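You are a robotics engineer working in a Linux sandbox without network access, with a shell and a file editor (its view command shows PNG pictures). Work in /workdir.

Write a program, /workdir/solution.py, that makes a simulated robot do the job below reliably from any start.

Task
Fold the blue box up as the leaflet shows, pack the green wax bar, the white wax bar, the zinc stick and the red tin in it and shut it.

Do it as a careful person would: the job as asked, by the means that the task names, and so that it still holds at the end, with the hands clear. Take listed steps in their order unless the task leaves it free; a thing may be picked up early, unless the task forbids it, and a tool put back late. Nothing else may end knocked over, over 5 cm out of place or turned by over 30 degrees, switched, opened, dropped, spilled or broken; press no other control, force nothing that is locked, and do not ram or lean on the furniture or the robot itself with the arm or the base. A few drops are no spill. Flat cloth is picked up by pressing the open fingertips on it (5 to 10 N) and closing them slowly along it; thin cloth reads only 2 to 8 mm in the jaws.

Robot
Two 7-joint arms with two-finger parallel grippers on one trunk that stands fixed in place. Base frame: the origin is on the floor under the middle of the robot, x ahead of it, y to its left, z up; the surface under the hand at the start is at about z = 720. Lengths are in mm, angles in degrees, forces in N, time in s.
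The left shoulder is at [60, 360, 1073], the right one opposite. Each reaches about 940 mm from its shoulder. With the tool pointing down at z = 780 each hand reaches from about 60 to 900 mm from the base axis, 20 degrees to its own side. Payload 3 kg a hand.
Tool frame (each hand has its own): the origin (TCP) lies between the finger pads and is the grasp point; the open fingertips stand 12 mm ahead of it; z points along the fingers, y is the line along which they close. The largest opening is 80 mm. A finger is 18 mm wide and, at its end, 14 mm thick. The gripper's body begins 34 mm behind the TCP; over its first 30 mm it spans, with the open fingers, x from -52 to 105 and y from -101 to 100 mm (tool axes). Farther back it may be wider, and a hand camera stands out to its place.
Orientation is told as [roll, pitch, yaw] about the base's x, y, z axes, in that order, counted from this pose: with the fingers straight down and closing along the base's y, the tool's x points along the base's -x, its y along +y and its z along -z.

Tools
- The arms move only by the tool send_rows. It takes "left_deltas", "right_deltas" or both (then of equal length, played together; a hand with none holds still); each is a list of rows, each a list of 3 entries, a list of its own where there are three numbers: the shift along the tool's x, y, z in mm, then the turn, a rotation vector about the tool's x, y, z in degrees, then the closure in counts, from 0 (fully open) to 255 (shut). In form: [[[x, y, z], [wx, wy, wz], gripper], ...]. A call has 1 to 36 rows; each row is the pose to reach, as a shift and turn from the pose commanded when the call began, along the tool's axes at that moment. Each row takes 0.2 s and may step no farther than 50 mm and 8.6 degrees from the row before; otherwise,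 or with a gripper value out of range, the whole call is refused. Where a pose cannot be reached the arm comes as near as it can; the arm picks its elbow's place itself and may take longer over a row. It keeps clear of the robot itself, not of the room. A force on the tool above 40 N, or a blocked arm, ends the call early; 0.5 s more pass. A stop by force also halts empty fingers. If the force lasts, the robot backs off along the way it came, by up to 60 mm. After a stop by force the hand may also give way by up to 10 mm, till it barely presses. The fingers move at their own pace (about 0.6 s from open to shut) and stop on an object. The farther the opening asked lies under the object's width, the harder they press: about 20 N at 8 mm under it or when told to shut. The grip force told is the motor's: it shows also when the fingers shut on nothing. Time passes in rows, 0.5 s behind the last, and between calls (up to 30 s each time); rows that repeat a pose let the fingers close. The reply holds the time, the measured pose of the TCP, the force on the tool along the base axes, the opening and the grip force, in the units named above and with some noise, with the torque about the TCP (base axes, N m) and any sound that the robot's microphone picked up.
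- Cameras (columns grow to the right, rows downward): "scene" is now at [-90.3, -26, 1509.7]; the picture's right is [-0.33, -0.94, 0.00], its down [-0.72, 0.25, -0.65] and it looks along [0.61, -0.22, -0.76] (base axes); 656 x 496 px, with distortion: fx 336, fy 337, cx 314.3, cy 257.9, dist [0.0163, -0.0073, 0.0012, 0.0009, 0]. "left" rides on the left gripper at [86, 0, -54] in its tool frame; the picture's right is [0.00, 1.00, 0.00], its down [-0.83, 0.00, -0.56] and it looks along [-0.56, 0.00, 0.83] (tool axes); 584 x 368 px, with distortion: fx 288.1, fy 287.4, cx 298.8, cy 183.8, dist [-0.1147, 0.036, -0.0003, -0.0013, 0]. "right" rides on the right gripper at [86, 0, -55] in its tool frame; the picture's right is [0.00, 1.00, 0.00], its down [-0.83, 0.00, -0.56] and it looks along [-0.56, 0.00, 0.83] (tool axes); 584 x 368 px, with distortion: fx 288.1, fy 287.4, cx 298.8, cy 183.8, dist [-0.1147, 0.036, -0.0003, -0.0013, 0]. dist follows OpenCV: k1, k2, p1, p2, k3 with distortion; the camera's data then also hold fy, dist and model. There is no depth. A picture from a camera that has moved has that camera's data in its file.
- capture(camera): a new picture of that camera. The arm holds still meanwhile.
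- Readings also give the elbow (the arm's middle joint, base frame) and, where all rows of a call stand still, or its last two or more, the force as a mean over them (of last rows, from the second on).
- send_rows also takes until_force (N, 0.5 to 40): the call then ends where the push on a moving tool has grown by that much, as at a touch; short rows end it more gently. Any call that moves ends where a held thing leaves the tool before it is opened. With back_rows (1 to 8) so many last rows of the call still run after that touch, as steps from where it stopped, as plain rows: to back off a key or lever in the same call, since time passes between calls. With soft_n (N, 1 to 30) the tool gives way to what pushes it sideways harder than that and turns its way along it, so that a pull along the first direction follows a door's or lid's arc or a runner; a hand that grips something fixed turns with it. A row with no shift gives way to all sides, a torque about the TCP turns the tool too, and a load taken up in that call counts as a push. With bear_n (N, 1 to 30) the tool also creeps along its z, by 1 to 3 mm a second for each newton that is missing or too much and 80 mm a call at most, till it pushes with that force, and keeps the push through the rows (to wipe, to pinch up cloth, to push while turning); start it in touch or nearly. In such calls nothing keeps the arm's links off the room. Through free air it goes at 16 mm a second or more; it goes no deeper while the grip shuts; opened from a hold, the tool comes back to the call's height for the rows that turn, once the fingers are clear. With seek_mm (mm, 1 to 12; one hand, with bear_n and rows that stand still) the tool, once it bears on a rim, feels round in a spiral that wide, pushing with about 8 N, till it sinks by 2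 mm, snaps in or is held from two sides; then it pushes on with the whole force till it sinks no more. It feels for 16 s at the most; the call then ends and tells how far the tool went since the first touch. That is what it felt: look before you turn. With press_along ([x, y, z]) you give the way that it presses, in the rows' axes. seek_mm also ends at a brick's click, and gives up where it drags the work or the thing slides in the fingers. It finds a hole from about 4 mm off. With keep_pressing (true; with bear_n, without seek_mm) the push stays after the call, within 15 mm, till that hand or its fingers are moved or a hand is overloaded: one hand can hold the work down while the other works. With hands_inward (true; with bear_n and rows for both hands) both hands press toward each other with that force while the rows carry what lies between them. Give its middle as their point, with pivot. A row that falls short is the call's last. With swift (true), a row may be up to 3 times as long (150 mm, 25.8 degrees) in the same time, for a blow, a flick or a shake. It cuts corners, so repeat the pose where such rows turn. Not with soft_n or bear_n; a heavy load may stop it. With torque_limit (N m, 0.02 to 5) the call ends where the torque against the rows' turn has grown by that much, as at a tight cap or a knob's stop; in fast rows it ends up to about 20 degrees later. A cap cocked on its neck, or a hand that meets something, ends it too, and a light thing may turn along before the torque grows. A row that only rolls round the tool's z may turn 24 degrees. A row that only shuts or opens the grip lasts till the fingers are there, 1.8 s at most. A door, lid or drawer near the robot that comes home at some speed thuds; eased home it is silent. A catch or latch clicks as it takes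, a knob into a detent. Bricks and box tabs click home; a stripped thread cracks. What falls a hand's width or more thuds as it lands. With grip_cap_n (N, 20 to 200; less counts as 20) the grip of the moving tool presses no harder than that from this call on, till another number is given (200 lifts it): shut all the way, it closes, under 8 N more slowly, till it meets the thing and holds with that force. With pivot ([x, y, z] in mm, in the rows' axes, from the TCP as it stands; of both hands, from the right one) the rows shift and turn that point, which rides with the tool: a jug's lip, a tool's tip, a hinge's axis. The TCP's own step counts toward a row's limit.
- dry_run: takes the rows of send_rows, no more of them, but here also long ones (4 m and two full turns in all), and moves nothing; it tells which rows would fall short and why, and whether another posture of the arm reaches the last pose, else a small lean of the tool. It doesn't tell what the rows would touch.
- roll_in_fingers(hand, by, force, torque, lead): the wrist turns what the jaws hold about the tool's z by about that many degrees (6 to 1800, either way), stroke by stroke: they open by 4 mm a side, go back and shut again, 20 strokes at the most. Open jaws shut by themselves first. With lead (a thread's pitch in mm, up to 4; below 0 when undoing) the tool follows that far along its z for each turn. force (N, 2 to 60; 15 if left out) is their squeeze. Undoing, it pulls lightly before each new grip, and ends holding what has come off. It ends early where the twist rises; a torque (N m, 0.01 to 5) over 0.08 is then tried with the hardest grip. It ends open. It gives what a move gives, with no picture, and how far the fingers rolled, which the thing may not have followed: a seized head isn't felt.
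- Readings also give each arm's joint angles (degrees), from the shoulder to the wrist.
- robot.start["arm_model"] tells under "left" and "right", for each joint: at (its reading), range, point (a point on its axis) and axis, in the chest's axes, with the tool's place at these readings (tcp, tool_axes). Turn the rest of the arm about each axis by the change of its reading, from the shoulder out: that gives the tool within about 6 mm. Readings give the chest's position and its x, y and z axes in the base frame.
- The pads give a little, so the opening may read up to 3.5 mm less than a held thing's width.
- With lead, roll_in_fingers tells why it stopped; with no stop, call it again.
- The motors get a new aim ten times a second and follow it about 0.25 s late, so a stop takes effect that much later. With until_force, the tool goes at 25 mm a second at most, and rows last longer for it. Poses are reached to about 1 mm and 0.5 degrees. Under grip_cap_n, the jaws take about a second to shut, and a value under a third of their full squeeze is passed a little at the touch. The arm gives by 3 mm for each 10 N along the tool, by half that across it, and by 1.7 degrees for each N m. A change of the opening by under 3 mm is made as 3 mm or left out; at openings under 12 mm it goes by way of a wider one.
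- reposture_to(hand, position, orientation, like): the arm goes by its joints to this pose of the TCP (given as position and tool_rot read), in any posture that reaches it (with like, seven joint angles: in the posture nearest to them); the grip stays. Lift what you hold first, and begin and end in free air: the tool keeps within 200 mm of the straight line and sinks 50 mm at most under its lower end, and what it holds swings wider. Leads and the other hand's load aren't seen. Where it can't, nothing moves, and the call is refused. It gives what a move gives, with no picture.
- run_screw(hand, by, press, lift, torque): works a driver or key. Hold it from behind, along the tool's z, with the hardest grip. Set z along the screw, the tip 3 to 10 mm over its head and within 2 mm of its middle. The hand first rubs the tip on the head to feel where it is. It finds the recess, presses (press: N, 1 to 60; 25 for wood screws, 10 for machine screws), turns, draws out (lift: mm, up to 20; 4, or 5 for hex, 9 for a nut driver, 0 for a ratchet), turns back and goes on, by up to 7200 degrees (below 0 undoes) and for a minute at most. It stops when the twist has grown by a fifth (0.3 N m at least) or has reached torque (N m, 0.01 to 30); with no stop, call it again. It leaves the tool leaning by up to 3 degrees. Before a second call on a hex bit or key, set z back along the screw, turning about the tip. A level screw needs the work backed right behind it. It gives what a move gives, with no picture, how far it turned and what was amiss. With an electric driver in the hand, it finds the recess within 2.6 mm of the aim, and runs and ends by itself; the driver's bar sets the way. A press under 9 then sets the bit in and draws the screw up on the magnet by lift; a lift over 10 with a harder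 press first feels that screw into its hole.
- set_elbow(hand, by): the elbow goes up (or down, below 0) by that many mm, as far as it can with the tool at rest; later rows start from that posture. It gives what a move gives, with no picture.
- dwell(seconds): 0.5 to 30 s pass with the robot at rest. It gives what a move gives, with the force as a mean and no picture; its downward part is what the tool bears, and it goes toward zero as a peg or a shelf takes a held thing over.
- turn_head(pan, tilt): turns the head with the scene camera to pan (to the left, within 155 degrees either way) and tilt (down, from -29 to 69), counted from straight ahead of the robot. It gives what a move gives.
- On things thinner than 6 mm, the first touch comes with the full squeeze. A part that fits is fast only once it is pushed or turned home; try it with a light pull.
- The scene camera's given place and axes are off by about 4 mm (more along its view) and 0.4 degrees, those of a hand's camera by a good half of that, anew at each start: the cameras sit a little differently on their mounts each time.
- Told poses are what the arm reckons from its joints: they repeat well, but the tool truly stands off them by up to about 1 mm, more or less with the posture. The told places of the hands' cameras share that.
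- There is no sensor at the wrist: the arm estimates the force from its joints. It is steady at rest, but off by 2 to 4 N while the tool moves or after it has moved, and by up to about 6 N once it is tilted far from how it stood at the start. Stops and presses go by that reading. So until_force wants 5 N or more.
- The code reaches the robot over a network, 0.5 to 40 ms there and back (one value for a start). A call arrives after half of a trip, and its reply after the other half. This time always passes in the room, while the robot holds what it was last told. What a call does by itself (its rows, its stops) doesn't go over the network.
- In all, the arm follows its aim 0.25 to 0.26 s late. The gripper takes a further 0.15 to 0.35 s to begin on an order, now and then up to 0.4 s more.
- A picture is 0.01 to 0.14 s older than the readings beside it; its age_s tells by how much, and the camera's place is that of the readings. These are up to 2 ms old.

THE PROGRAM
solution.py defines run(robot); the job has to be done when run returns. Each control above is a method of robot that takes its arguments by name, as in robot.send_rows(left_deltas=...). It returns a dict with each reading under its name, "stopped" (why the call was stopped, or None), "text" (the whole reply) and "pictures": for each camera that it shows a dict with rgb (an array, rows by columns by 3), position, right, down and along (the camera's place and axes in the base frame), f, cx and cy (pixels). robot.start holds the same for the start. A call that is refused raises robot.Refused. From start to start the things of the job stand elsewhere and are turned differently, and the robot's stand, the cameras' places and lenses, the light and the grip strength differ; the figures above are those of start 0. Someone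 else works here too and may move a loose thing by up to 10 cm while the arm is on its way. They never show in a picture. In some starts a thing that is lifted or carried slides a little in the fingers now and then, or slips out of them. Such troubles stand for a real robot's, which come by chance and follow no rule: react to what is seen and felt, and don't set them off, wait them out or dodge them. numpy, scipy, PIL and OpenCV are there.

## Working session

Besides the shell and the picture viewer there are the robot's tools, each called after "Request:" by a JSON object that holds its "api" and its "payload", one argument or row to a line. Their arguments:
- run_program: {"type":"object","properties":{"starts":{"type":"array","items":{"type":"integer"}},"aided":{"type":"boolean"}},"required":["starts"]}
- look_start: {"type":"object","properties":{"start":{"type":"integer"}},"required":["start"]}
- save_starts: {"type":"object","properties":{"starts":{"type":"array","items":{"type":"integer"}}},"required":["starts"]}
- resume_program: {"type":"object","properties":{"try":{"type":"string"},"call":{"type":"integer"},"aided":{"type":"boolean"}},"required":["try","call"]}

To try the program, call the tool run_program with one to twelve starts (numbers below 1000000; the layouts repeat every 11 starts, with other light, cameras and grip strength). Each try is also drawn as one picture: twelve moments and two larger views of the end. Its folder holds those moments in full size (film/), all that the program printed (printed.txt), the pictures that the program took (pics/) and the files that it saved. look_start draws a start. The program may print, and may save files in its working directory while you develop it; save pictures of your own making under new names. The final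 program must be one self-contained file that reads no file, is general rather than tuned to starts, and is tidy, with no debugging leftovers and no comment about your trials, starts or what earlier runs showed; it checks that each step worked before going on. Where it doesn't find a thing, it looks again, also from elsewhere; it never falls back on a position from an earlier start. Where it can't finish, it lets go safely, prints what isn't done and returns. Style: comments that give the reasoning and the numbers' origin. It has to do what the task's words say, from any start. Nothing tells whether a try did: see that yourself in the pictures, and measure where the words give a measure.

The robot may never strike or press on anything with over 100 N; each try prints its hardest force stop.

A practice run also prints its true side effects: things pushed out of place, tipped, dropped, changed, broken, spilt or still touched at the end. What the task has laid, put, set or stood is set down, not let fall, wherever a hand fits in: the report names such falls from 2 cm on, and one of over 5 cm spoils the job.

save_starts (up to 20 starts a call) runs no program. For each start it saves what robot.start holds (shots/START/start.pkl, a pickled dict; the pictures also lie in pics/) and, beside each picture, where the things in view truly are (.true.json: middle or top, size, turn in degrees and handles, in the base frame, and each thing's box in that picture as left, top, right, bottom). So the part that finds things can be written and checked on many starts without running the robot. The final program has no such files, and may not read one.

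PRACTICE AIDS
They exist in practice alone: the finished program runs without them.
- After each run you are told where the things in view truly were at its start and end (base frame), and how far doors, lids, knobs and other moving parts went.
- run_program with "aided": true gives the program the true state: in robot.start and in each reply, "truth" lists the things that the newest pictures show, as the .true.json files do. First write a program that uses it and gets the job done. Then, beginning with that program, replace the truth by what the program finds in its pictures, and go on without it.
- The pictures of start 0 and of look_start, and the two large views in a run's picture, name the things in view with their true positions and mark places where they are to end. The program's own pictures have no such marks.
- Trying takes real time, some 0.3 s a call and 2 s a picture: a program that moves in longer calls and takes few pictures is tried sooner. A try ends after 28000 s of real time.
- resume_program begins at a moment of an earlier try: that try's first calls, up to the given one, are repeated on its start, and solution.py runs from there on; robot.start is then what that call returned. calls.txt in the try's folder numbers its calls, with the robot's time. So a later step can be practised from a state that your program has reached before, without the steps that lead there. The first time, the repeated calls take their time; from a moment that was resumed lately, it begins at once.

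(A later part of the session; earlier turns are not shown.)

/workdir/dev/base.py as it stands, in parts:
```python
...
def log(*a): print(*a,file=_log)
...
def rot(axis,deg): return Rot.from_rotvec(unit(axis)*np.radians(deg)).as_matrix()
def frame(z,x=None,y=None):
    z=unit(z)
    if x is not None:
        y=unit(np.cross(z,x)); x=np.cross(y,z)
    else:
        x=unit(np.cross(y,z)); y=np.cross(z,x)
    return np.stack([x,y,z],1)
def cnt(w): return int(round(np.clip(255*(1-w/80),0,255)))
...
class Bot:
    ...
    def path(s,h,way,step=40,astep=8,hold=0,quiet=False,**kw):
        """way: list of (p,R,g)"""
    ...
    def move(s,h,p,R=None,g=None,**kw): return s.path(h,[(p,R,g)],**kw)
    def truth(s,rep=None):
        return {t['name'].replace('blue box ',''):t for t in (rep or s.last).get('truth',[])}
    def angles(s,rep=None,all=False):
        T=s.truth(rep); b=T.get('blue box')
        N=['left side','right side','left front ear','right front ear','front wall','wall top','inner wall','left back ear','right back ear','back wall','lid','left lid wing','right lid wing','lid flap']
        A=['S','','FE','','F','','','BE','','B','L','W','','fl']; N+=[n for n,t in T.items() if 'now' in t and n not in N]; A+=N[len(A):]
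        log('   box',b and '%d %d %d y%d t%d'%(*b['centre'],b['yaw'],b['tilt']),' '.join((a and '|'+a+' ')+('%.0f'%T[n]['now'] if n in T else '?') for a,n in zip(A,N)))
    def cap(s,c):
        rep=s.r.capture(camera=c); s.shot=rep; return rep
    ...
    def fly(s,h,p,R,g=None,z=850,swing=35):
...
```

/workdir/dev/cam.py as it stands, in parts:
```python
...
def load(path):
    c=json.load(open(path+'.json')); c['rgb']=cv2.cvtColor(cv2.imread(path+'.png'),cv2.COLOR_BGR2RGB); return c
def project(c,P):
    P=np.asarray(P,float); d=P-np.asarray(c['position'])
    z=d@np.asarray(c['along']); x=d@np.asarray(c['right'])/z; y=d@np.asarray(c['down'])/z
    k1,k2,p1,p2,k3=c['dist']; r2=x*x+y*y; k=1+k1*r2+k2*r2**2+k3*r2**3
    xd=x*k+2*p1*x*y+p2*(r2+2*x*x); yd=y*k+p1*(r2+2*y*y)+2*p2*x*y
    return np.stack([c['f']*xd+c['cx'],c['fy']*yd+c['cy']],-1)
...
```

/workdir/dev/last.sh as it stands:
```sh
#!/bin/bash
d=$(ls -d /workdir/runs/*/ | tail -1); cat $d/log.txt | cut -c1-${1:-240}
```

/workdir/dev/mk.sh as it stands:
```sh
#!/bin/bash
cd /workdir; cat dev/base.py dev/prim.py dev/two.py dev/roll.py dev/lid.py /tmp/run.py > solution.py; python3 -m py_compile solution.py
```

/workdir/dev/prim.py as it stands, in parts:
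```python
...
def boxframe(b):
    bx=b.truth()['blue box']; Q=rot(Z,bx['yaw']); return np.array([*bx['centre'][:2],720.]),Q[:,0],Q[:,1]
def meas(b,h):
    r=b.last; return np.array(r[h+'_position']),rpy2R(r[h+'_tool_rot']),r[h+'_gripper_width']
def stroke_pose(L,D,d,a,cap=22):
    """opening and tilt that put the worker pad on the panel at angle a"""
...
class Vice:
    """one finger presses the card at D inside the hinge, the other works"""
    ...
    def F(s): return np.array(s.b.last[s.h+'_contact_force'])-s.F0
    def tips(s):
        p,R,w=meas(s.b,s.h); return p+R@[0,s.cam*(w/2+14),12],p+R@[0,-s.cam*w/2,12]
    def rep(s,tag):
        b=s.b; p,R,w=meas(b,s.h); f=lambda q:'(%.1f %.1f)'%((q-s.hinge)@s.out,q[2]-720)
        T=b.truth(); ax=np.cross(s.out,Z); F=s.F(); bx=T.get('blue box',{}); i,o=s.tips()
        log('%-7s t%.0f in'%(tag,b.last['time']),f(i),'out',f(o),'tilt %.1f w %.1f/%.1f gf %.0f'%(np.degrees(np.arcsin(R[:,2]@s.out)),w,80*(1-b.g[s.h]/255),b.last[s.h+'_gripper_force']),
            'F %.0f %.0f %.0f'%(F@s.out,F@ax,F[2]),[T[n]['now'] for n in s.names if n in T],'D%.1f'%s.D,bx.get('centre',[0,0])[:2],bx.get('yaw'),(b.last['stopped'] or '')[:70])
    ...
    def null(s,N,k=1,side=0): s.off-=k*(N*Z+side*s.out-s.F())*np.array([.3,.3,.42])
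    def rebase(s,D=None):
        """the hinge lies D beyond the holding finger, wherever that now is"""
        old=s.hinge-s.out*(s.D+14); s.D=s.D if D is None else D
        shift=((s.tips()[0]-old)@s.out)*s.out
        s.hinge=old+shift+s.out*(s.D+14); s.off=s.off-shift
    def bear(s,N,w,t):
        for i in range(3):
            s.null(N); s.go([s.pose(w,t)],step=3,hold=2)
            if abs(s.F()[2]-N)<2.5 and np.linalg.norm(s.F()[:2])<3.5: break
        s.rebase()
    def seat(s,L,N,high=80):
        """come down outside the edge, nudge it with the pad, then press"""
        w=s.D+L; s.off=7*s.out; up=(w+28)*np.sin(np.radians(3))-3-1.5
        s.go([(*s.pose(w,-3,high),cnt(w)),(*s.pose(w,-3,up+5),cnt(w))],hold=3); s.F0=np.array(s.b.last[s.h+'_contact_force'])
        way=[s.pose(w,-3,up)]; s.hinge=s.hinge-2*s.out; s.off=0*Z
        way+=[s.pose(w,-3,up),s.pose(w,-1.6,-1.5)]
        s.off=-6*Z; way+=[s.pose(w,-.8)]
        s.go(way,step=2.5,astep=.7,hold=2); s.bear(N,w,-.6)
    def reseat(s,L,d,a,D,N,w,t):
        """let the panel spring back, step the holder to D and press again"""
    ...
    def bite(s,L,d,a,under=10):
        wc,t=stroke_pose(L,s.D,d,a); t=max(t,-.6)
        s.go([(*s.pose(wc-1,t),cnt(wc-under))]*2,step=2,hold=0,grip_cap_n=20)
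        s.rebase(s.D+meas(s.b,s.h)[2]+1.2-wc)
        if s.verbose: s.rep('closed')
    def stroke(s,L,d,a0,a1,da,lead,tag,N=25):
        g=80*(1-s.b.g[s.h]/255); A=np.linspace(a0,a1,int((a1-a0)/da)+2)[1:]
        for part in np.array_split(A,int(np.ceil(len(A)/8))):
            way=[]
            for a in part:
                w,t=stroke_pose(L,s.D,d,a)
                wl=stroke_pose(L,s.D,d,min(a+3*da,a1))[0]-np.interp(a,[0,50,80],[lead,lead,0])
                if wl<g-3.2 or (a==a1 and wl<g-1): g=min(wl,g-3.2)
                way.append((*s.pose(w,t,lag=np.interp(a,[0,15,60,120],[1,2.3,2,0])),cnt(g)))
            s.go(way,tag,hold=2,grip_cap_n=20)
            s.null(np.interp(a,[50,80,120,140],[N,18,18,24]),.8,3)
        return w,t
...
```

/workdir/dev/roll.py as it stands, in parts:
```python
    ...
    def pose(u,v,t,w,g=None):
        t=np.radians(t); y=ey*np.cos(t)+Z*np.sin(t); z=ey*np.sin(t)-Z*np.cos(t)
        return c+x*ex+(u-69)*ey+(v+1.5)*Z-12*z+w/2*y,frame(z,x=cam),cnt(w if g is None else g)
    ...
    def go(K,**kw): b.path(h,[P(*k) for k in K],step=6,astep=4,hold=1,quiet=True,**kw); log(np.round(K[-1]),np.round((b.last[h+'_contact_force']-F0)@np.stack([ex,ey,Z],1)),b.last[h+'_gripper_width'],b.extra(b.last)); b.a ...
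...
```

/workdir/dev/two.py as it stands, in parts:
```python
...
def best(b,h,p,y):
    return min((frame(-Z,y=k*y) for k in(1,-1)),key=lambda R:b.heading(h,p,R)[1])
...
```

```bash
cd /workdir; dev/last.sh 200 | sed 's/|S.*|F /|F /'
```

```text
fly left [ 536. -147.  847.] 2.7s [  0.  52.  42. 109. -52.   2.  -3.] [-0.1 -0.5  0.2] 
hold left [-1.6  0.9 22.7]
   box 553 -212 722 y-166 t0 |F 90 88 91 |BE -17 -21 |B -0 |L 0 |W ? ? |fl ?

fly right [ 451. -345.  815.] 3.5s [-30.  11.  22. 160. -38.   0.  15.] [-0.4 -0.2  0.5] 
   box 553 -212 722 y-166 t0 |F 91 91 88 |BE ? 157 |B -0 |L 0 |W ? 0 |fl ?
fly right [ 706. -281.  815.] 5.4s [ -11.   45.   22.   93.  -20.   57. -175.] [-0.5  0.1  0.5] 
   box 553 -212 722 y-166 t0 |F 91 92 87 |BE 160 93 |B -0 |L ? |W 0 ? |fl ?
fly right [ 511. -403.  830.] 2.6s [-41.  15.  32. 145. -21.  23. -94.] [ 0.2 -0.1 -0.5] 
right lid wing
s1      t502 in (-53.5 1.8) out (29.0 6.0) tilt 2.9 w 68.6/63.1 gf 16 F 14 2 28 [11.1] D39.1 [554.0, -211.0] -166.0 
s1      t504 in (-53.5 1.2) out (27.4 12.0) tilt 7.6 w 67.6/63.1 gf 12 F 5 1 24 [22.4] D39.1 [554.0, -211.0] -166.0 
s1      t506 in (-53.1 0.8) out (25.8 16.2) tilt 11.0 w 66.4/63.1 gf 9 F 4 -1 24 [30.6] D39.1 [554.0, -211.0] -166.0 
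dwell   t512 in (-53.1 0.9) out (25.8 16.3) tilt 11.0 w 66.4/63.1 gf 9 F 4 -1 24 [30.7] D39.1 [554.0, -211.0] -166.0 
  a 31.62583106486375 hinge [ 511.5 -402.7  720. ]
   box 554 -211 722 y-166 t0 |F 91 92 86 |BE ? 93 |B ? |L 0 |W ? 13 |fl 0
   sweep 17 [5. 1.] 
   box 554 -211 722 y-166 t0 |F 91 92 86 |BE ? 93 |B -0 |L 0 |W ? 12 |fl 0
   sweep 45 [ 5. -0.] 
   box 555 -211 722 y-165 t0 |F 91 93 86 |BE ? 93 |B 0 |L 0 |W ? 28 |fl 0
   sweep 99 [1. 1.] 
   box 556 -210 722 y-164 t0 |F 90 93 86 |BE ? 93 |B -0 |L 0 |W ? 14 |fl 0
   sweep 157 [1. 0.] 
   box 556 -210 722 y-164 t0 |F 90 93 86 |BE ? 93 |B -0 |L 0 |W ? 14 |fl 0
   box 556 -210 722 y-164 t0 |F 90 93 86 |BE ? 93 |B ? |L 0 |W ? 14 |fl ?
fly right [ 688. -354.  830.] 1.5s [-24.  37.  26. 109. -24.  40. -90.] [-0.1  0.6 -0.2] 
left lid wing
s1      t550 in (-57.1 1.6) out (29.3 6.3) tilt 3.1 w 72.6/63.1 gf 20 F 1 1 27 [12.0] D43.1 [556.0, -210.0] -164.0 
s1      t552 in (-57.0 0.9) out (27.3 12.9) tilt 8.1 w 71.2/63.1 gf 20 F 3 0 27 [24.6] D43.1 [556.0, -210.0] -164.0 
s1      t554 in (-56.9 0.5) out (25.0 17.3) tilt 11.6 w 69.6/63.1 gf 17 F 2 1 26 [34.1] D43.1 [556.0, -210.0] -164.0 
dwell   t560 in (-56.0 0.7) out (24.5 18.1) tilt 12.2 w 68.4/63.1 gf 18 F 1 -0 27 [35.5] D43.1 [556.0, -210.0] -164.0 
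  a 35.720000223681346 hinge [ 686.  -354.8  720. ]
   box 556 -211 722 y-165 t0 |F 90 93 86 |BE 95 ? |B ? |L 0 |W 16 ? |fl 0
   sweep 20 [2. 0.] 
   box 555 -211 722 y-165 t0 |F 90 93 86 |BE 95 ? |B 0 |L 0 |W 17 ? |fl 0
   sweep 45 [4. 0.] 
   box 554 -211 722 y-165 t0 |F 89 93 86 |BE 95 ? |B 1 |L 0 |W 26 ? |fl 0
   sweep 99 [0. 0.] 
   box 553 -211 722 y-166 t0 |F 89 94 85 |BE 95 ? |B -0 |L 0 |W 17 ? |fl 0
   sweep 157 [2. 3.] 
   box 553 -211 722 y-166 t0 |F 89 94 85 |BE 95 ? |B -0 |L 0 |W 17 ? |fl 0
   box 554 -211 722 y-166 t0 |F 89 94 85 |BE 95 ? |B ? |L 0 |W 17 ? |fl ?
fly right [ 611. -440.  830.] 2.7s [-36.  27.  27. 125. -22.  32.  -7.] [ 0.3  0.1 -0.2] 
lid flap
s1      t600 in (-58.0 1.8) out (28.6 6.3) tilt 3.0 w 72.8/63.1 gf 20 F 4 -1 28 [11.4] D44.3 [554.0, -211.0] -165.0 
s1      t603 in (-57.8 1.2) out (26.8 12.2) tilt 7.4 w 71.4/63.1 gf 20 F 3 1 26 [22.4] D44.3 [554.0, -211.0] -165.0 
s1      t605 in (-57.9 0.8) out (24.4 16.9) tilt 11.1 w 69.8/63.1 gf 19 F 5 -0 25 [32.1] D44.3 [554.0, -211.0] -165.0 
dwell   t611 in (-57.7 0.9) out (24.3 17.1) tilt 11.2 w 69.6/63.1 gf 18 F 5 -0 25 [32.2] D44.3 [554.0, -211.0] -165.0 
  a 34.72322516049203 hinge [ 611.5 -441.8  720. ]
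   box 553 -211 722 y-165 t0 |F 90 94 85 |BE ? ? |B ? |L 0 |W 17 14 |fl 14
   sweep 19 [5. 1.] 
   box 553 -211 722 y-165 t0 |F 90 94 85 |BE ? ? |B ? |L 0 |W 17 14 |fl 16
   sweep 45 [10.  0.] 
   box 553 -211 721 y-165 t0 |F 90 94 85 |BE ? ? |B ? |L 2 |W 17 14 |fl 31
   sweep 99 [2. 1.] 
   box 553 -210 721 y-165 t0 |F 90 94 85 |BE ? ? |B -0 |L 0 |W 17 14 |fl 96
   sweep 150 [1. 1.] 
   box 553 -210 721 y-165 t0 |F 90 94 85 |BE ? ? |B -0 |L -0 |W 17 14 |fl 147
   box 553 -210 721 y-165 t0 |F 90 94 85 |BE ? ? |B ? |L -0 |W ? 14 |fl 86
   box 553 -210 721 y-165 t0 |F 90 94 85 |BE ? ? |B ? |L -0 |W ? 14 |fl 86
```

```bash
cd /workdir
grep -n capture runs/058_start7/calls.txt | tail -4; cut -c1-170 runs/040_start7/log.txt | grep -v '^fly' | head -40; cut -c1-170 runs/039_start7/log.txt | grep  '^s' | head -30
```

```text
220:220 423.2 s capture
227:227 432.7 s capture
244:244 482.9 s capture
306:306 631.3 s capture
left side D 39
s1      t178 in (-52.8 1.6) out (36.9 9.3) tilt 4.9 w 76.0/68.1 gf 20 F 0 2 28 [13.5] D39.0 [548.0, -197.0] -165.0 
s1      t180 in (-52.6 0.9) out (33.9 18.2) tilt 11.3 w 74.2/68.1 gf 18 F 2 1 26 [27.3] D39.0 [548.0, -197.0] -165.0 
s       t192 in (-47.9 0.9) out (35.2 11.9) tilt 7.5 w 69.8/68.4 gf 4 F 5 1 24 [26.9] D34.0 [541.0, -199.0] -165.0 
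s       t195 in (-47.7 0.3) out (31.0 19.6) tilt 13.8 w 67.0/64.9 gf 8 F 2 -1 25 [40.2] D34.0 [541.0, -199.0] -165.0 
s       t197 in (-47.5 1.2) out (23.1 27.6) tilt 20.5 w 61.4/58.4 gf 13 F -0 0 26 [57.0] D34.0 [541.0, -199.0] -165.0 
s       t208 in (-50.8 1.3) out (27.1 18.8) tilt 12.7 w 65.8/62.4 gf 10 F 1 -0 22 [46.2] D37.0 [531.0, -202.0] -164.0 
s       t210 in (-49.3 1.6) out (15.6 27.9) tilt 22.0 w 56.0/54.6 gf 4 F 3 1 21 [70.5] D37.0 [531.0, -202.0] -164.0 
s       t213 in (-48.8 2.3) out (0.9 23.9) tilt 23.5 w 40.2/39.8 gf 2 F 2 -0 20 [97.6] D37.0 [532.0, -202.0] -164.0 
s       t215 in (-52.2 3.1) out (-9.2 21.6) tilt 23.3 w 32.8/32.3 gf 2 F -1 -2 21 [113.3] D37.0 [532.0, -202.0] -164.0 
s       t218 in (-52.7 1.4) out (-16.4 16.3) tilt 22.2 w 25.2/24.8 gf 2 F 6 2 16 [134.8] D37.0 [531.0, -202.0] -164.0 
s       t221 in (-53.4 2.8) out (-16.2 18.6) tilt 23.0 w 26.4/14.1 gf 1 F 2 -1 6 [119.5] D37.0 [526.0, -203.0] -165.0 stopped in row 7 (right hand): the force on the tool
STOP    t221 in (-53.4 2.8) out (-16.2 18.6) tilt 23.0 w 26.4/14.1 gf 1 F 2 -1 6 [119.5] D37.0 [526.0, -203.0] -165.0 stopped in row 7 (right hand): the force on the tool
   rest [77.5]
s1      t177 in (-52.5 1.3) out (36.7 9.3) tilt 5.1 w 75.6/68.1 gf 19 F -1 2 26 [13.8] D38.6 [548.0, -197.0] -165.0 
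s1      t179 in (-52.5 0.6) out (33.2 18.5) tilt 11.8 w 73.6/68.1 gf 16 F 3 0 25 [28.2] D38.6 [548.0, -197.0] -165.0 
s       t191 in (-49.2 0.9) out (34.9 11.9) tilt 7.4 w 70.8/67.5 gf 10 F 4 1 26 [27.5] D36.4 [543.0, -199.0] -165.0 
s       t194 in (-49.0 0.4) out (31.0 19.3) tilt 13.3 w 68.2/67.5 gf 2 F 6 3 23 [40.2] D36.4 [543.0, -199.0] -165.0 
s       t196 in (-48.8 0.9) out (23.9 26.8) tilt 19.6 w 63.2/60.5 gf 10 F -1 1 28 [56.1] D36.4 [543.0, -199.0] -165.0 
```

```bash
cd /workdir; cp dev/lid.py dev/lid_sweep.py; cat > dev/lid.py <<'E'
def fold(b,h,name,hinge,out,L,final,camdir,first=36,N=26,dwell=7,push=12):
    cam=1 if frame(-Z,y=-out)[:,0]@camdir>0 else -1
    b.fly(h,hinge+110*Z,frame(-Z,x=camdir),z=830)
    v=Vice(b,[name],hinge,out,75-L,cam,h); log(name)
    v.seat(L,N+2); v.bite(L,0,0,12); v.null(N,.6,3)
    w,t=v.stroke(L,0,0,first,2.4,0,'s1')
    b.last=b.r.dwell(seconds=5)
    a=np.degrees(np.arcsin((v.tips()[1][2]-720)/L)); a0=.5*a-2; d0=min(9,L*np.sin(np.radians(a0))-1.5)
    v.reseat(L,d0,a0,75-L,N,w,t); v.bite(L,d0,a0,10); v.null(N-1,.6,3)
    v.stroke(L,d0,a0,58,3,5,'s2',N)
    w,t=v.stroke(L,lambda a:np.interp(a,[58,85],[d0,11]),58,122,4.1,5,'s2',N)
    tip=v.tips()[1]; v.rebase(); hinge=v.hinge; g=b.g[h]; w=meas(b,h)[2]
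    def at(a,k=1,back=0):
        r=L-np.interp(a,[120,150],[11,8]); c,s=np.cos(np.radians(a)),np.sin(np.radians(a))
        u,vv=r*c+1.5*s,1.5+r*s-1.5*c; tt=np.arcsin((vv-7)/(w+14))*k+(1-k)*np.radians(t); tt=min(tt,.2) if k==1 else tt
        y=out*np.cos(tt)+Z*np.sin(tt); z=out*np.sin(tt)-Z*np.cos(tt)
        return hinge+(u+back)*out+vv*Z-w/2*y-12*z,frame(z,x=camdir),g
    b.path(h,[at(122,.5),at(126)],step=3,astep=3,hold=1,quiet=True); v.rep('lifted')
    b.path(h,[at(a) for a in np.linspace(130,final,6)],step=4,hold=2,quiet=True); v.rep('end')
    n=out*np.sin(np.radians(final))-Z*np.cos(np.radians(final)); goal=b.p[h].copy()
    for i in range(6):
        err=(np.array(b.last[h+'_position'])-goal)@n
        if err<.5: break
        b.move(h,b.p[h]-n*min(1.5*err,(push-v.F()@n)*.33),hold=5,quiet=True); v.rep('push')
    b.last=b.r.dwell(seconds=dwell)
    b.path(h,[at(a) for a in np.arange(final-15,75,-15)]+[at(80,back=5)],step=10,quiet=True); b.move(h,b.p[h]+60*Z,quiet=True); b.angles()
E
python3 - <<'E'
s=open('/workdir/dev/prim.py').read()
s=s.replace("""                w,t=stroke_pose(L,s.D,d,a)
                wl=stroke_pose(L,s.D,d,min""","""                d=dd(a); w,t=stroke_pose(L,s.D,d,a)
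                wl=stroke_pose(L,s.D,d,min""").replace("""        g=80*(1-s.b.g[s.h]/255); A=""","""        dd=d if callable(d) else (lambda a,d=d:d)
        g=80*(1-s.b.g[s.h]/255); A=""")
open('/workdir/dev/prim.py','w').write(s)
E
cat > /tmp/run.py <<'E'
def run(robot):
  try:
    b=Bot(robot)
    for sx,n in ((1,'right'),(-1,'left')):
        c,ex,ey=boxframe(b); fold(b,'right',n+' lid wing',c+sx*87*ex+175*ey,sx*ex,31,150,ey)
    c,ex,ey=boxframe(b); fold(b,'right','lid flap',c+236*ey,ey,30,150,ex)
    b.cap('scene'); b.angles()
  except (Halt,Slip): pass
E
dev/mk.sh
```

```text
(no output)
```

Request:
{"api": "resume_program", "payload": {
  "try": "058_start7",
  "call": 244,
  "aided": true
}}

```text
start 7: the program ran to its end; ended at 675 s after 76 calls; force stops 0; side effects: kit box roll is still touched; picture: runs/059_start7/film.png
truly, at the start (base frame, mm): blue box middle [628.0, -283.0, 721.0], turned -91.0 degrees; green wax bar middle [508.0, -56.0, 732.0], turned -62.0 degrees; blue box inside top [629.0, -283.0, 723.0], turned -91.0 degrees; white wax bar middle [599.0, 6.0, 732.0], turned 4.0 degrees; zinc stick middle [561.0, -484.0, 733.0], turned 80.0 degrees; red tin middle [762.0, -463.0, 731.0], turned 30.0 degrees; blue box left side middle [630.0, -172.0, 721.0], turned to 0.0 degrees (shut 90.0, open 0.0); blue box left front ear middle [540.0, -171.0, 721.0], turned to 0.0 degrees (shut 90.0, open 0.0); blue box left back ear middle [718.0, -174.0, 721.0], turned to 0.0 degrees (shut 90.0, open 0.0); blue box right front ear middle [536.0, -393.0, 721.0], turned to 0.0 degrees (shut 90.0, open 0.0); blue box inner wall middle [494.0, -281.0, 721.0], turned to 0.0 degrees (shut 90.0, open 0.0); blue box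 left lid wing middle [804.0, -185.0, 721.0], turned to 0.0 degrees (shut 90.0, open 0.0); blue box wall top middle [516.0, -281.0, 721.0], turned to -0.0 degrees (shut 90.0, open 0.0); blue box front wall middle [539.0, -282.0, 721.0], turned to -0.0 degrees (shut 90.0, open 0.0); blue box right side middle [626.0, -394.0, 721.0], turned to 0.0 degrees (shut 90.0, open 0.0); blue box back wall middle [716.0, -285.0, 721.0], turned to -0.0 degrees (shut 90.0, open 0.0)
truly, at the end (base frame, mm): blue box middle [553.0, -211.0, 722.0], turned -166.0 degrees; green wax bar middle [791.0, -640.0, 732.0], turned -62.0 degrees; blue box inside top [553.0, -213.0, 723.0], turned -166.0 degrees; white wax bar middle [692.0, -739.0, 732.0], turned 4.0 degrees; zinc stick middle [601.0, -691.0, 733.0], turned 80.0 degrees; red tin middle [753.0, -478.0, 731.0], turned 52.0 degrees; blue box wall top middle [537.0, -148.0, 760.0], turned to 93.8 degrees (shut 90.0, open 0.0); blue box front wall middle [536.0, -144.0, 741.0], turned to 90.6 degrees (shut 90.0, open 0.0); blue box inner wall middle [538.0, -151.0, 741.0], turned to 85.1 degrees (shut 90.0, open 0.0); blue box lid flap middle [609.0, -442.0, 737.0], turned to 84.6 degrees (shut 90.0, open 0.0); blue box lid middle [594.0, -378.0, 722.0], turned to 0.1 degrees (shut 90.0, open 0.0); blue box right side middle [464.0, -233.0, 741.0], turned to 89.9 degrees (shut 90.0, open 0.0); blue box left side middle [641.0, -189.0, 741.0], turned to 89.7 degrees (shut 90.0, open 0.0); blue box right lid wing middle [508.0, -402.0, 736.0], turned to 85.0 degrees (shut 90.0, open 0.0); blue box left lid wing middle [691.0, -357.0, 729.0], turned to 29.6 degrees (shut 90.0, open 0.0); blue box right back ear middle [501.0,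 -291.0, 741.0], turned to 92.6 degrees (shut 90.0, open 0.0)
truly, parts that move: blue box left side turns from 90 (shut) to 0 (open) degrees: 0 at the start, 0 to 89.7 on the way, 89.7 at the end; blue box left front ear turns from 90 (shut) to 0 (open) degrees: 0 at the start, 0 to 90.1 on the way, 90 at the end; blue box left back ear turns from 90 (shut) to 0 (open) degrees: 0 at the start, -16.8 to 160.3 on the way, 94.8 at the end; blue box right front ear turns from 90 (shut) to 0 (open) degrees: 0 at the start, 0 to 90.1 on the way, 90 at the end; blue box inner wall turns from 90 (shut) to 0 (open) degrees: 0 at the start, 0 to 98.7 on the way, 85.1 at the end; blue box left lid wing turns from 90 (shut) to 0 (open) degrees: 0 at the start, 0 to 45.3 on the way, 29.6 at the end; blue box wall top turns from 90 (shut) to 0 (open) degrees: -0 at the start, -0 to 93.8 on the way, 93.8 at the end; blue box front wall turns from 90 (shut) to 0 (open) degrees: -0 at the start, -0 to 90.6 on the way, 90.6 at the end
```

```bash
cd /workdir; dev/last.sh 200 | sed 's/|S.*|F /|F /'
```

```text
fly right [ 511. -403.  830.] 2.7s [-42.  15.  33. 145. -21.  23. -95.] [ 0.5 -0.2 -0.6] 
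right lid wing
s1      t502 in (-56.0 1.4) out (28.7 9.2) tilt 5.3 w 71.0/63.1 gf 18 F 5 1 26 [17.0] D42.5 [554.0, -211.0] -166.0 
s1      t505 in (-55.7 0.8) out (24.8 17.6) tilt 11.8 w 68.2/63.1 gf 16 F 5 2 26 [33.8] D42.5 [554.0, -211.0] -166.0 
s2      t522 in (-53.1 1.0) out (24.2 12.7) tilt 8.6 w 64.2/60.9 gf 11 F 11 1 31 [41.2] D38.9 [554.0, -211.0] -166.0 
s2      t524 in (-52.8 0.6) out (17.9 19.4) tilt 14.9 w 59.2/57.4 gf 3 F 5 0 25 [60.0] D38.9 [554.0, -211.0] -166.0 
s2      t527 in (-52.1 0.9) out (2.4 19.9) tilt 19.2 w 43.8/43.6 gf 0 F 2 -2 21 [94.7] D38.9 [554.0, -211.0] -166.0 
s2      t530 in (-52.1 1.0) out (-9.0 17.6) tilt 21.1 w 32.2/32.6 gf 0 F 6 -3 20 [120.9] D38.9 [554.0, -211.0] -166.0 
lifted  t532 in (-55.3 9.1) out (-9.1 18.9) tilt 11.9 w 33.2/32.6 gf 2 F 5 -2 2 [115.5] D38.9 [554.0, -211.0] -166.0 
end     t534 in (-64.1 7.0) out (-17.5 14.5) tilt 9.2 w 33.2/32.6 gf 2 F 7 -1 4 [141.2] D38.9 [555.0, -211.0] -165.0 
push    t536 in (-64.6 6.6) out (-18.0 14.1) tilt 9.2 w 33.2/32.6 gf 2 F 6 -1 3 [143.0] D38.9 [555.0, -211.0] -165.0 
   box 555 -211 722 y-165 t0 |F 91 93 86 |BE ? 93 |B ? |L 0 |W ? 85 |fl ?
fly right [ 684. -358.  830.] 2.2s [-24.  36.  25. 110. -23.  40. -90.] [-0.3 -0.7 -0.2] 
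left lid wing
s1      t565 in (-58.0 1.1) out (28.3 9.6) tilt 5.6 w 72.8/63.1 gf 18 F -1 -1 29 [18.4] D43.7 [555.0, -211.0] -165.0 
s1      t567 in (-57.1 1.0) out (23.6 19.6) tilt 13.0 w 68.8/63.1 gf 18 F 1 1 26 [38.5] D43.7 [555.0, -211.0] -165.0 
s2      t585 in (-52.4 0.9) out (23.3 12.6) tilt 8.8 w 62.6/60.2 gf 9 F 3 -1 28 [45.3] D38.4 [553.0, -211.0] -166.0 
s2      t588 in (-52.9 0.1) out (16.8 19.1) tilt 15.3 w 58.2/56.8 gf 0 F 4 0 24 [29.7] D38.4 [553.0, -211.0] -166.0 
s2      t590 in (-52.4 0.4) out (0.2 20.0) tilt 20.5 w 42.2/43.3 gf 0 F 1 -0 24 [29.7] D38.4 [553.0, -211.0] -166.0 
s2      t593 in (-52.2 0.6) out (-9.2 18.6) tilt 22.7 w 32.6/32.0 gf 0 F 11 -0 20 [29.7] D38.4 [553.0, -211.0] -166.0 
lifted  t596 in (-55.9 9.9) out (-11.0 19.1) tilt 11.6 w 31.8/32.0 gf 0 F 1 -0 -1 [29.7] D38.4 [553.0, -211.0] -166.0 
end     t598 in (-64.1 6.5) out (-18.9 13.8) tilt 9.1 w 31.8/32.0 gf 0 F 0 1 0 [29.7] D38.4 [553.0, -211.0] -166.0 
   box 553 -211 722 y-166 t0 |F 91 94 85 |BE 95 ? |B ? |L 0 |W 30 ? |fl ?
fly right [ 610. -440.  830.] 3.4s [-37.  27.  27. 125. -22.  32.  -7.] [-0.4  0.1  1. ] 
lid flap
s1      t630 in (-57.2 1.5) out (27.3 10.0) tilt 5.8 w 71.0/63.1 gf 17 F 5 1 28 [18.1] D43.3 [553.0, -211.0] -166.0 
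s1      t632 in (-57.1 0.7) out (23.0 18.6) tilt 12.6 w 68.0/63.1 gf 15 F 5 -0 27 [36.5] D43.3 [553.0, -211.0] -166.0 
s2      t650 in (-56.4 1.0) out (24.1 11.2) tilt 7.2 w 67.2/64.0 gf 8 F 4 0 26 [40.3] D44.1 [553.0, -211.0] -166.0 
s2      t652 in (-56.3 0.7) out (17.6 18.5) tilt 13.6 w 62.0/60.5 gf 4 F 4 1 26 [59.7] D44.1 [553.0, -211.0] -166.0 
s2      t655 in (-56.1 0.3) out (2.2 18.7) tilt 17.5 w 47.2/48.0 gf 0 F 3 1 23 [94.2] D44.1 [552.0, -211.0] -166.0 
s2      t658 in (-56.1 0.8) out (-8.5 16.6) tilt 18.4 w 36.2/36.1 gf 0 F 5 -4 19 [119.6] D44.1 [552.0, -211.0] -166.0 
lifted  t660 in (-57.9 8.8) out (-8.1 19.0) tilt 11.6 w 36.8/36.1 gf 2 F 5 1 1 [109.9] D44.1 [552.0, -211.0] -166.0 
end     t662 in (-66.1 8.3) out (-15.6 15.2) tilt 7.8 w 37.0/36.1 gf 2 F 5 2 4 [135.1] D44.1 [552.0, -211.0] -166.0 
push    t664 in (-67.5 6.8) out (-17.2 13.7) tilt 7.8 w 36.8/36.1 gf 2 F 4 2 4 [142.0] D44.1 [552.0, -211.0] -166.0 
   box 553 -211 722 y-166 t0 |F 91 94 85 |BE ? ? |B ? |L 0 |W ? 85 |fl 85
   box 553 -211 722 y-166 t0 |F 91 94 85 |BE ? ? |B ? |L 0 |W ? 85 |fl 85
```

```bash
cd /workdir
python3 - <<'E'
import json,sys,numpy as np,cv2
sys.path.insert(0,'dev'); from cam import *
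out=[]
for nm in ('zinc stick','red tin','green wax bar','white wax bar'):
  row=[]
  for s in range(11):
    for cn in ('right','left'):
        t=json.load(open(f'shots/{s}/pics/000_{cn}.true.json')); t=t if isinstance(t,list) else t.get('things',t)
        c=load(f'shots/{s}/pics/000_{cn}')
        for x in t:
            if x['name']==nm:
                u,v=project(c,x['centre'])
                if 45<u<539 and 45<v<260 and (np.array(x['centre'])-c['position'])@c['along']>0 and len(row)<6: row.append(cv2.resize(c['rgb'][int(v)-45:int(v)+45,int(u)-45:int(u)+45],(200,200),interpolation=cv2.INTER_CUBIC))
  row+=[np.zeros((200,200,3),np.uint8)]*(6-len(row)); out.append(np.hstack(row))
cv2.imwrite('/tmp/o.png',np.vstack(out)[...,::-1])
E
```

```text
(no output)
```

View /tmp/o.png

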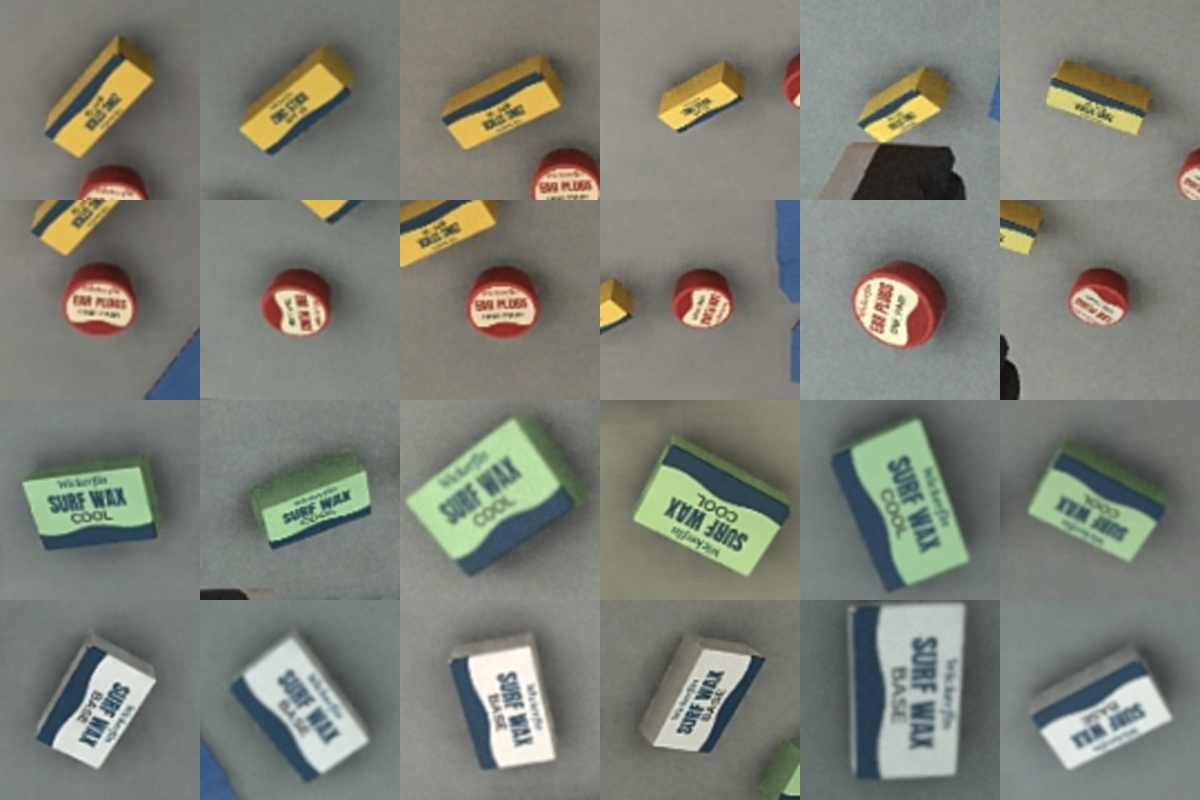

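```bash
cd /workdir; python3 - <<'E'
s=open('/workdir/dev/lid.py').read()
old=s[s.index("    v.seat(L,N+2)"):s.index("    tip=v.tips()[1]; v.rebase()")]
new='''    if a0<12:
        v.seat(L,N+2); v.bite(L,0,0,12); v.null(N,.6,3)
        w,t=v.stroke(L,0,0,first,2.4,0,'s1')
        b.last=b.r.dwell(seconds=5)
        a=np.degrees(np.arcsin((v.tips()[1][2]-720)/L)); a0=.5*a-2; d0=min(9,L*np.sin(np.radians(a0))-1.5)
        v.reseat(L,d0,a0,75-L,N,w,t)
    else:
        d0=min(11,L*np.sin(np.radians(a0))-1.5); w,t=stroke_pose(L,v.D,d0,a0); w=min(80,w+7)
        v.go([(*v.pose(w,t,60),cnt(w)),v.pose(w,t,6)],hold=3); v.F0=np.array(b.last[h+'_contact_force'])
        way=[v.pose(w,t,-1)]; v.off=-6*Z; v.go(way+[v.pose(w,t)],step=3,hold=2); v.bear(N,w,t)
    dd=lambda a:np.interp(a,[58,85],[d0,11])
    if a0<50:
        v.bite(L,d0,a0,10); v.null(N-1,.6,3); v.stroke(L,d0,a0,58,3,5,'s2',N)
    w,t=v.stroke(L,dd,max(a0,58),122,4.1,5,'s2',N)
'''
s=s.replace(old,new).replace("dwell=7,push=12","dwell=7,push=12,a0=0")
s+='''
def raise_lid(b,h='right',sx=1):
    c,ex,ey=boxframe(b)
    def at(B,L,up=0,g=None):
        Q=rot(ex,B+L); o=c+69*ey+1.5*Z+39*rot(ex,B)@ey
        R=rot(ex,-42)@frame(-Z,x=-ey)
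        return o+Q@(sx*87*ex+98*ey+22*Z-up*R[:,2]),Q@R,g
    b.fly(h,*at(0,0,30,cnt(24)),z=830); b.path(h,[at(0,0)],step=10,quiet=True); b.path(h,[at(0,0,0,255)],hold=4,grip_cap_n=30); b.angles()
    for K in ([(B,0) for B in range(6,43,6)],[(50,-3),(58,-6),(66,-9)],[(74,-11),(82,-12),(90,-12)]):
        b.path(h,[at(*k) for k in K],step=20,hold=1); b.angles()
    b.last=b.r.dwell(seconds=5)
    b.path(h,[at(*k) for k in ((80,-9),(70,-5),(60,-2),(52,0))],step=20,hold=1); b.path(h,[at(52,0,0,cnt(24))],hold=3,quiet=True)
    b.path(h,[at(52,0,80)],quiet=True); b.angles()
def put(b,name,to,toy,cam,along=False,h='right',tips=11,room=6):
    b.cap('scene'); t=b.truth(b.shot)[name]; p=np.array([*t['centre'][:2],720+tips+12]); w=t['size'][0 if along else 1]
    R=best(b,h,p,rot(Z,t['yaw'])[:,0 if along else 1]); b.fly(h,p,R,cnt(min(80,w+24)),z=930)
    b.path(h,[(p,R,cnt(w-10))],hold=4,grip_cap_n=20,quiet=True); w=b.last[h+'_gripper_width']
    q=np.array([*to[:2],723+tips+12]); R=frame(-Z,x=cam)
    b.fly(h,q+45*Z,R,z=930); b.move(h,q,step=6,hold=1); b.path(h,[(q,R,cnt(w+room))],hold=3,quiet=True); b.move(h,q+180*Z,quiet=True)
    log(name,w,b.truth().get(name,{}).get('centre'))
'''
open('/workdir/dev/lid.py','w').write(s)
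E
cat > /tmp/run.py <<'E'
def run(robot):
  try:
    b=Bot(robot)
    c,ex,ey=boxframe(b); fold(b,'right','left lid wing',c-87*ex+175*ey,-ex,31,158,ey,a0=29)
    c,ex,ey=boxframe(b); fold(b,'right','right lid wing',c+87*ex+175*ey,ex,31,158,ey,a0=85)
    c,ex,ey=boxframe(b); fold(b,'right','lid flap',c+236*ey,ey,30,168,ex,a0=85)
    b.cap('scene'); b.angles()
    raise_lid(b)
    b.cap('scene'); b.angles()
  except (Halt,Slip): pass
E
dev/mk.sh; tail -1 runs/059_start7/calls.txt
```

```text
320 674.7 s capture
```

Request:
{"api": "resume_program", "payload": {
  "try": "059_start7",
  "call": 320,
  "aided": true
}}

```text
start 7: the program ran to its end; ended at 802 s after 61 calls; force stops 0; side effects: kit box roll is still touched; picture: runs/060_start7/film.png
truly, at the start (base frame, mm): blue box middle [628.0, -283.0, 721.0], turned -91.0 degrees; green wax bar middle [508.0, -56.0, 732.0], turned -62.0 degrees; blue box inside top [629.0, -283.0, 723.0], turned -91.0 degrees; white wax bar middle [599.0, 6.0, 732.0], turned 4.0 degrees; zinc stick middle [561.0, -484.0, 733.0], turned 80.0 degrees; red tin middle [762.0, -463.0, 731.0], turned 30.0 degrees; blue box left side middle [630.0, -172.0, 721.0], turned to 0.0 degrees (shut 90.0, open 0.0); blue box left front ear middle [540.0, -171.0, 721.0], turned to 0.0 degrees (shut 90.0, open 0.0); blue box left back ear middle [718.0, -174.0, 721.0], turned to 0.0 degrees (shut 90.0, open 0.0); blue box right front ear middle [536.0, -393.0, 721.0], turned to 0.0 degrees (shut 90.0, open 0.0); blue box inner wall middle [494.0, -281.0, 721.0], turned to 0.0 degrees (shut 90.0, open 0.0); blue box left lid wing middle [804.0, -185.0, 721.0], turned to 0.0 degrees (shut 90.0, open 0.0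); blue box wall top middle [516.0, -281.0, 721.0], turned to -0.0 degrees (shut 90.0, open 0.0); blue box front wall middle [539.0, -282.0, 721.0], turned to -0.0 degrees (shut 90.0, open 0.0); blue box right side middle [626.0, -394.0, 721.0], turned to 0.0 degrees (shut 90.0, open 0.0); blue box back wall middle [716.0, -285.0, 721.0], turned to -0.0 degrees (shut 90.0, open 0.0)
truly, at the end (base frame, mm): blue box middle [553.0, -211.0, 722.0], turned -166.0 degrees; green wax bar middle [791.0, -640.0, 732.0], turned -62.0 degrees; blue box inside top [554.0, -213.0, 723.0], turned -166.0 degrees; white wax bar middle [692.0, -739.0, 732.0], turned 4.0 degrees; zinc stick middle [601.0, -691.0, 733.0], turned 80.0 degrees; red tin middle [753.0, -478.0, 731.0], turned 52.0 degrees; blue box wall top middle [537.0, -148.0, 760.0], turned to 94.4 degrees (shut 90.0, open 0.0); blue box front wall middle [537.0, -144.0, 741.0], turned to 90.0 degrees (shut 90.0, open 0.0); blue box right side middle [464.0, -233.0, 741.0], turned to 89.9 degrees (shut 90.0, open 0.0); blue box left side middle [642.0, -189.0, 741.0], turned to 89.7 degrees (shut 90.0, open 0.0); blue box right lid wing middle [503.0, -372.0, 797.0], turned to 89.6 degrees (shut 90.0, open 0.0); blue box lid flap middle [599.0, -396.0, 833.0], turned to 100.7 degrees (shut 90.0, open 0.0); blue box right back ear middle [502.0, -291.0, 741.0], turned to 92.6 degrees (shut 90.0, open 0.0); blue box left back ear middle [636.0, -257.0, 741.0], turned to 94.7 degrees (shut 90.0, open 0.0); blue box back wall middle [574.0, -294.0, 733.0], turned to 37.4 degrees (shut 90.0, open 0.0); blue box lid middle [590.0, -358.0, 784.0], turned to -0.1 degrees (shut 90.0, open 0.0)
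truly, parts that move: blue box left side turns from 90 (shut) to 0 (open) degrees: 0 at the start, 0 to 89.7 on the way, 89.7 at the end; blue box left front ear turns from 90 (shut) to 0 (open) degrees: 0 at the start, 0 to 0 on the way, 0 at the end; blue box left back ear turns from 90 (shut) to 0 (open) degrees: 0 at the start, 0 to 94.8 on the way, 94.7 at the end; blue box right front ear turns from 90 (shut) to 0 (open) degrees: 0 at the start, 0 to 0 on the way, 0 at the end; blue box inner wall turns from 90 (shut) to 0 (open) degrees: 0 at the start, 0 to 86.9 on the way, 84.6 at the end; blue box left lid wing turns from 90 (shut) to 0 (open) degrees: 0 at the start, 0 to 154 on the way, 91.7 at the end; blue box wall top turns from 90 (shut) to 0 (open) degrees: -0 at the start, -0 to 94.4 on the way, 94.4 at the end; blue box front wall turns from 90 (shut) to 0 (open) degrees: -0 at the start, -0 to 90.6 on the way, 90 at the end
```

```bash
cd /workdir; dev/last.sh 200 | sed 's/|S.*|BE /|BE /; s/D[0-9.]* \[.*//' | grep -v ^fly
```

```text
left lid wing
s2      t689 in (-53.1 1.0) out (21.7 11.9) tilt 8.3 w 61.6/58.7 gf 9 F 2 -2 25 [52.0] 
s2      t691 in (-53.2 0.6) out (16.3 16.3) tilt 12.7 w 57.2/55.5 gf 5 F 2 0 26 [66.5] 
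s2      t693 in (-53.2 0.7) out (1.3 20.2) tilt 19.7 w 43.8/44.5 gf 0 F 4 1 22 [97.1] 
s2      t696 in (-53.1 0.8) out (-10.2 18.3) tilt 22.2 w 32.4/33.6 gf 0 F 8 0 21 [123.1] 
lifted  t698 in (-56.2 10.7) out (-9.7 20.3) tilt 11.7 w 33.4/33.6 gf 2 F 5 -1 1 [113.5] 
end     t700 in (-66.2 9.8) out (-19.1 14.8) tilt 6.1 w 33.4/33.6 gf 2 F 5 -2 3 [141.7] 
push    t702 in (-67.1 7.7) out (-20.3 12.6) tilt 6.0 w 33.0/33.6 gf 0 F 2 -2 6 [148.9] 
push    t704 in (-67.8 6.3) out (-21.0 11.2) tilt 6.0 w 33.0/33.6 gf 0 F 1 -2 5 [153.2] 
   box 552 -212 722 y-167 t0 |BE 95 93 |B -0 |L 0 |W 92 ? |fl 85
right lid wing
s2      t726 in (-57.6 0.4) out (-3.4 18.6) tilt 18.5 w 43.2/43.0 gf 0 F 2 1 22 [110.1] 
s2      t728 in (-57.7 0.4) out (-8.1 17.3) tilt 18.8 w 38.4/38.6 gf 0 F 5 0 23 [124.0] 
lifted  t730 in (-62.1 8.4) out (-9.8 19.1) tilt 11.6 w 39.4/38.6 gf 1 F 4 0 1 [122.1] 
end     t732 in (-73.6 8.4) out (-20.6 13.1) tilt 5.0 w 39.2/38.6 gf 1 F 2 2 3 [151.7] 
push    t734 in (-74.5 6.5) out (-21.5 11.2) tilt 5.0 w 39.2/38.6 gf 1 F 2 4 4 [157.4] 
   box 552 -211 722 y-166 t0 |BE 95 93 |B -0 |L 0 |W ? 94 |fl 85
lid flap
s2      t757 in (-58.8 -0.0) out (-4.0 17.5) tilt 17.7 w 43.6/43.6 gf 0 F -2 -2 24 [112.5] 
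s2      t759 in (-58.9 0.4) out (-8.7 16.7) tilt 18.0 w 38.8/39.8 gf 0 F 2 -1 23 [126.3] 
lifted  t761 in (-62.4 7.9) out (-9.7 18.9) tilt 11.8 w 39.8/39.8 gf 1 F 1 1 0 [125.7] 
end     t763 in (-74.3 8.1) out (-20.5 8.7) tilt 0.7 w 39.8/39.8 gf 1 F 1 0 2 [163.6] 
push    t765 in (-74.9 6.6) out (-21.3 7.2) tilt 0.7 w 39.6/39.8 gf 1 F 0 -0 3 [167.9] 
   box 552 -211 722 y-166 t0 |BE 95 93 |B ? |L 0 |W 92 94 |fl 101
   box 552 -211 722 y-166 t0 |BE 95 93 |B ? |L 0 |W 92 94 |fl 101
t784.3 right [ 517.4 -431.9  743.5] err [-0.5 -0.6  0.2] 0.2 F [0.6, 0.4, 2.1] w 2.8 
   box 553 -211 722 y-166 t0 |BE 95 93 |B 0 |L 0 |W ? 90 |fl 101
t786.4 right [ 505.3 -383.5  829.5] err [-0.  -1.8  1.2] 0.6 F [1.4, -3.5, 0.2] w 2.8 
   box 553 -211 724 y-166 t2 |BE 95 93 |B 33 |L 9 |W ? 90 |fl 101
t787.8 right [ 496.6 -348.3  851.3] err [ 0.  -1.7  1.5] 0.7 F [0.8, -3.2, -0.5] w 2.8 
   box 553 -211 723 y-166 t1 |BE 95 93 |B 55 |L 3 |W ? 90 |fl 101
t791.8 right [ 484.  -297.9  860.9] err [-0.1 -1.3  0.2] 0.3 F [-0.1, -1.7, -1.0] w 2.8 
   box 553 -211 722 y-166 t0 |BE 95 93 |B 79 |L 2 |W ? 89 |fl 101
t798.9 right [ 500.5 -364.   843. ] err [0.1 0.4 1.1] 0.6 F [-1.1, 3.2, -1.2] w 2.8 
   box 553 -211 721 y-166 t0 |BE 95 93 |B 37 |L -0 |W ? 90 |fl 101
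   box 553 -211 721 y-166 t0 |BE 95 93 |B 37 |L -0 |W ? 90 |fl 101
```

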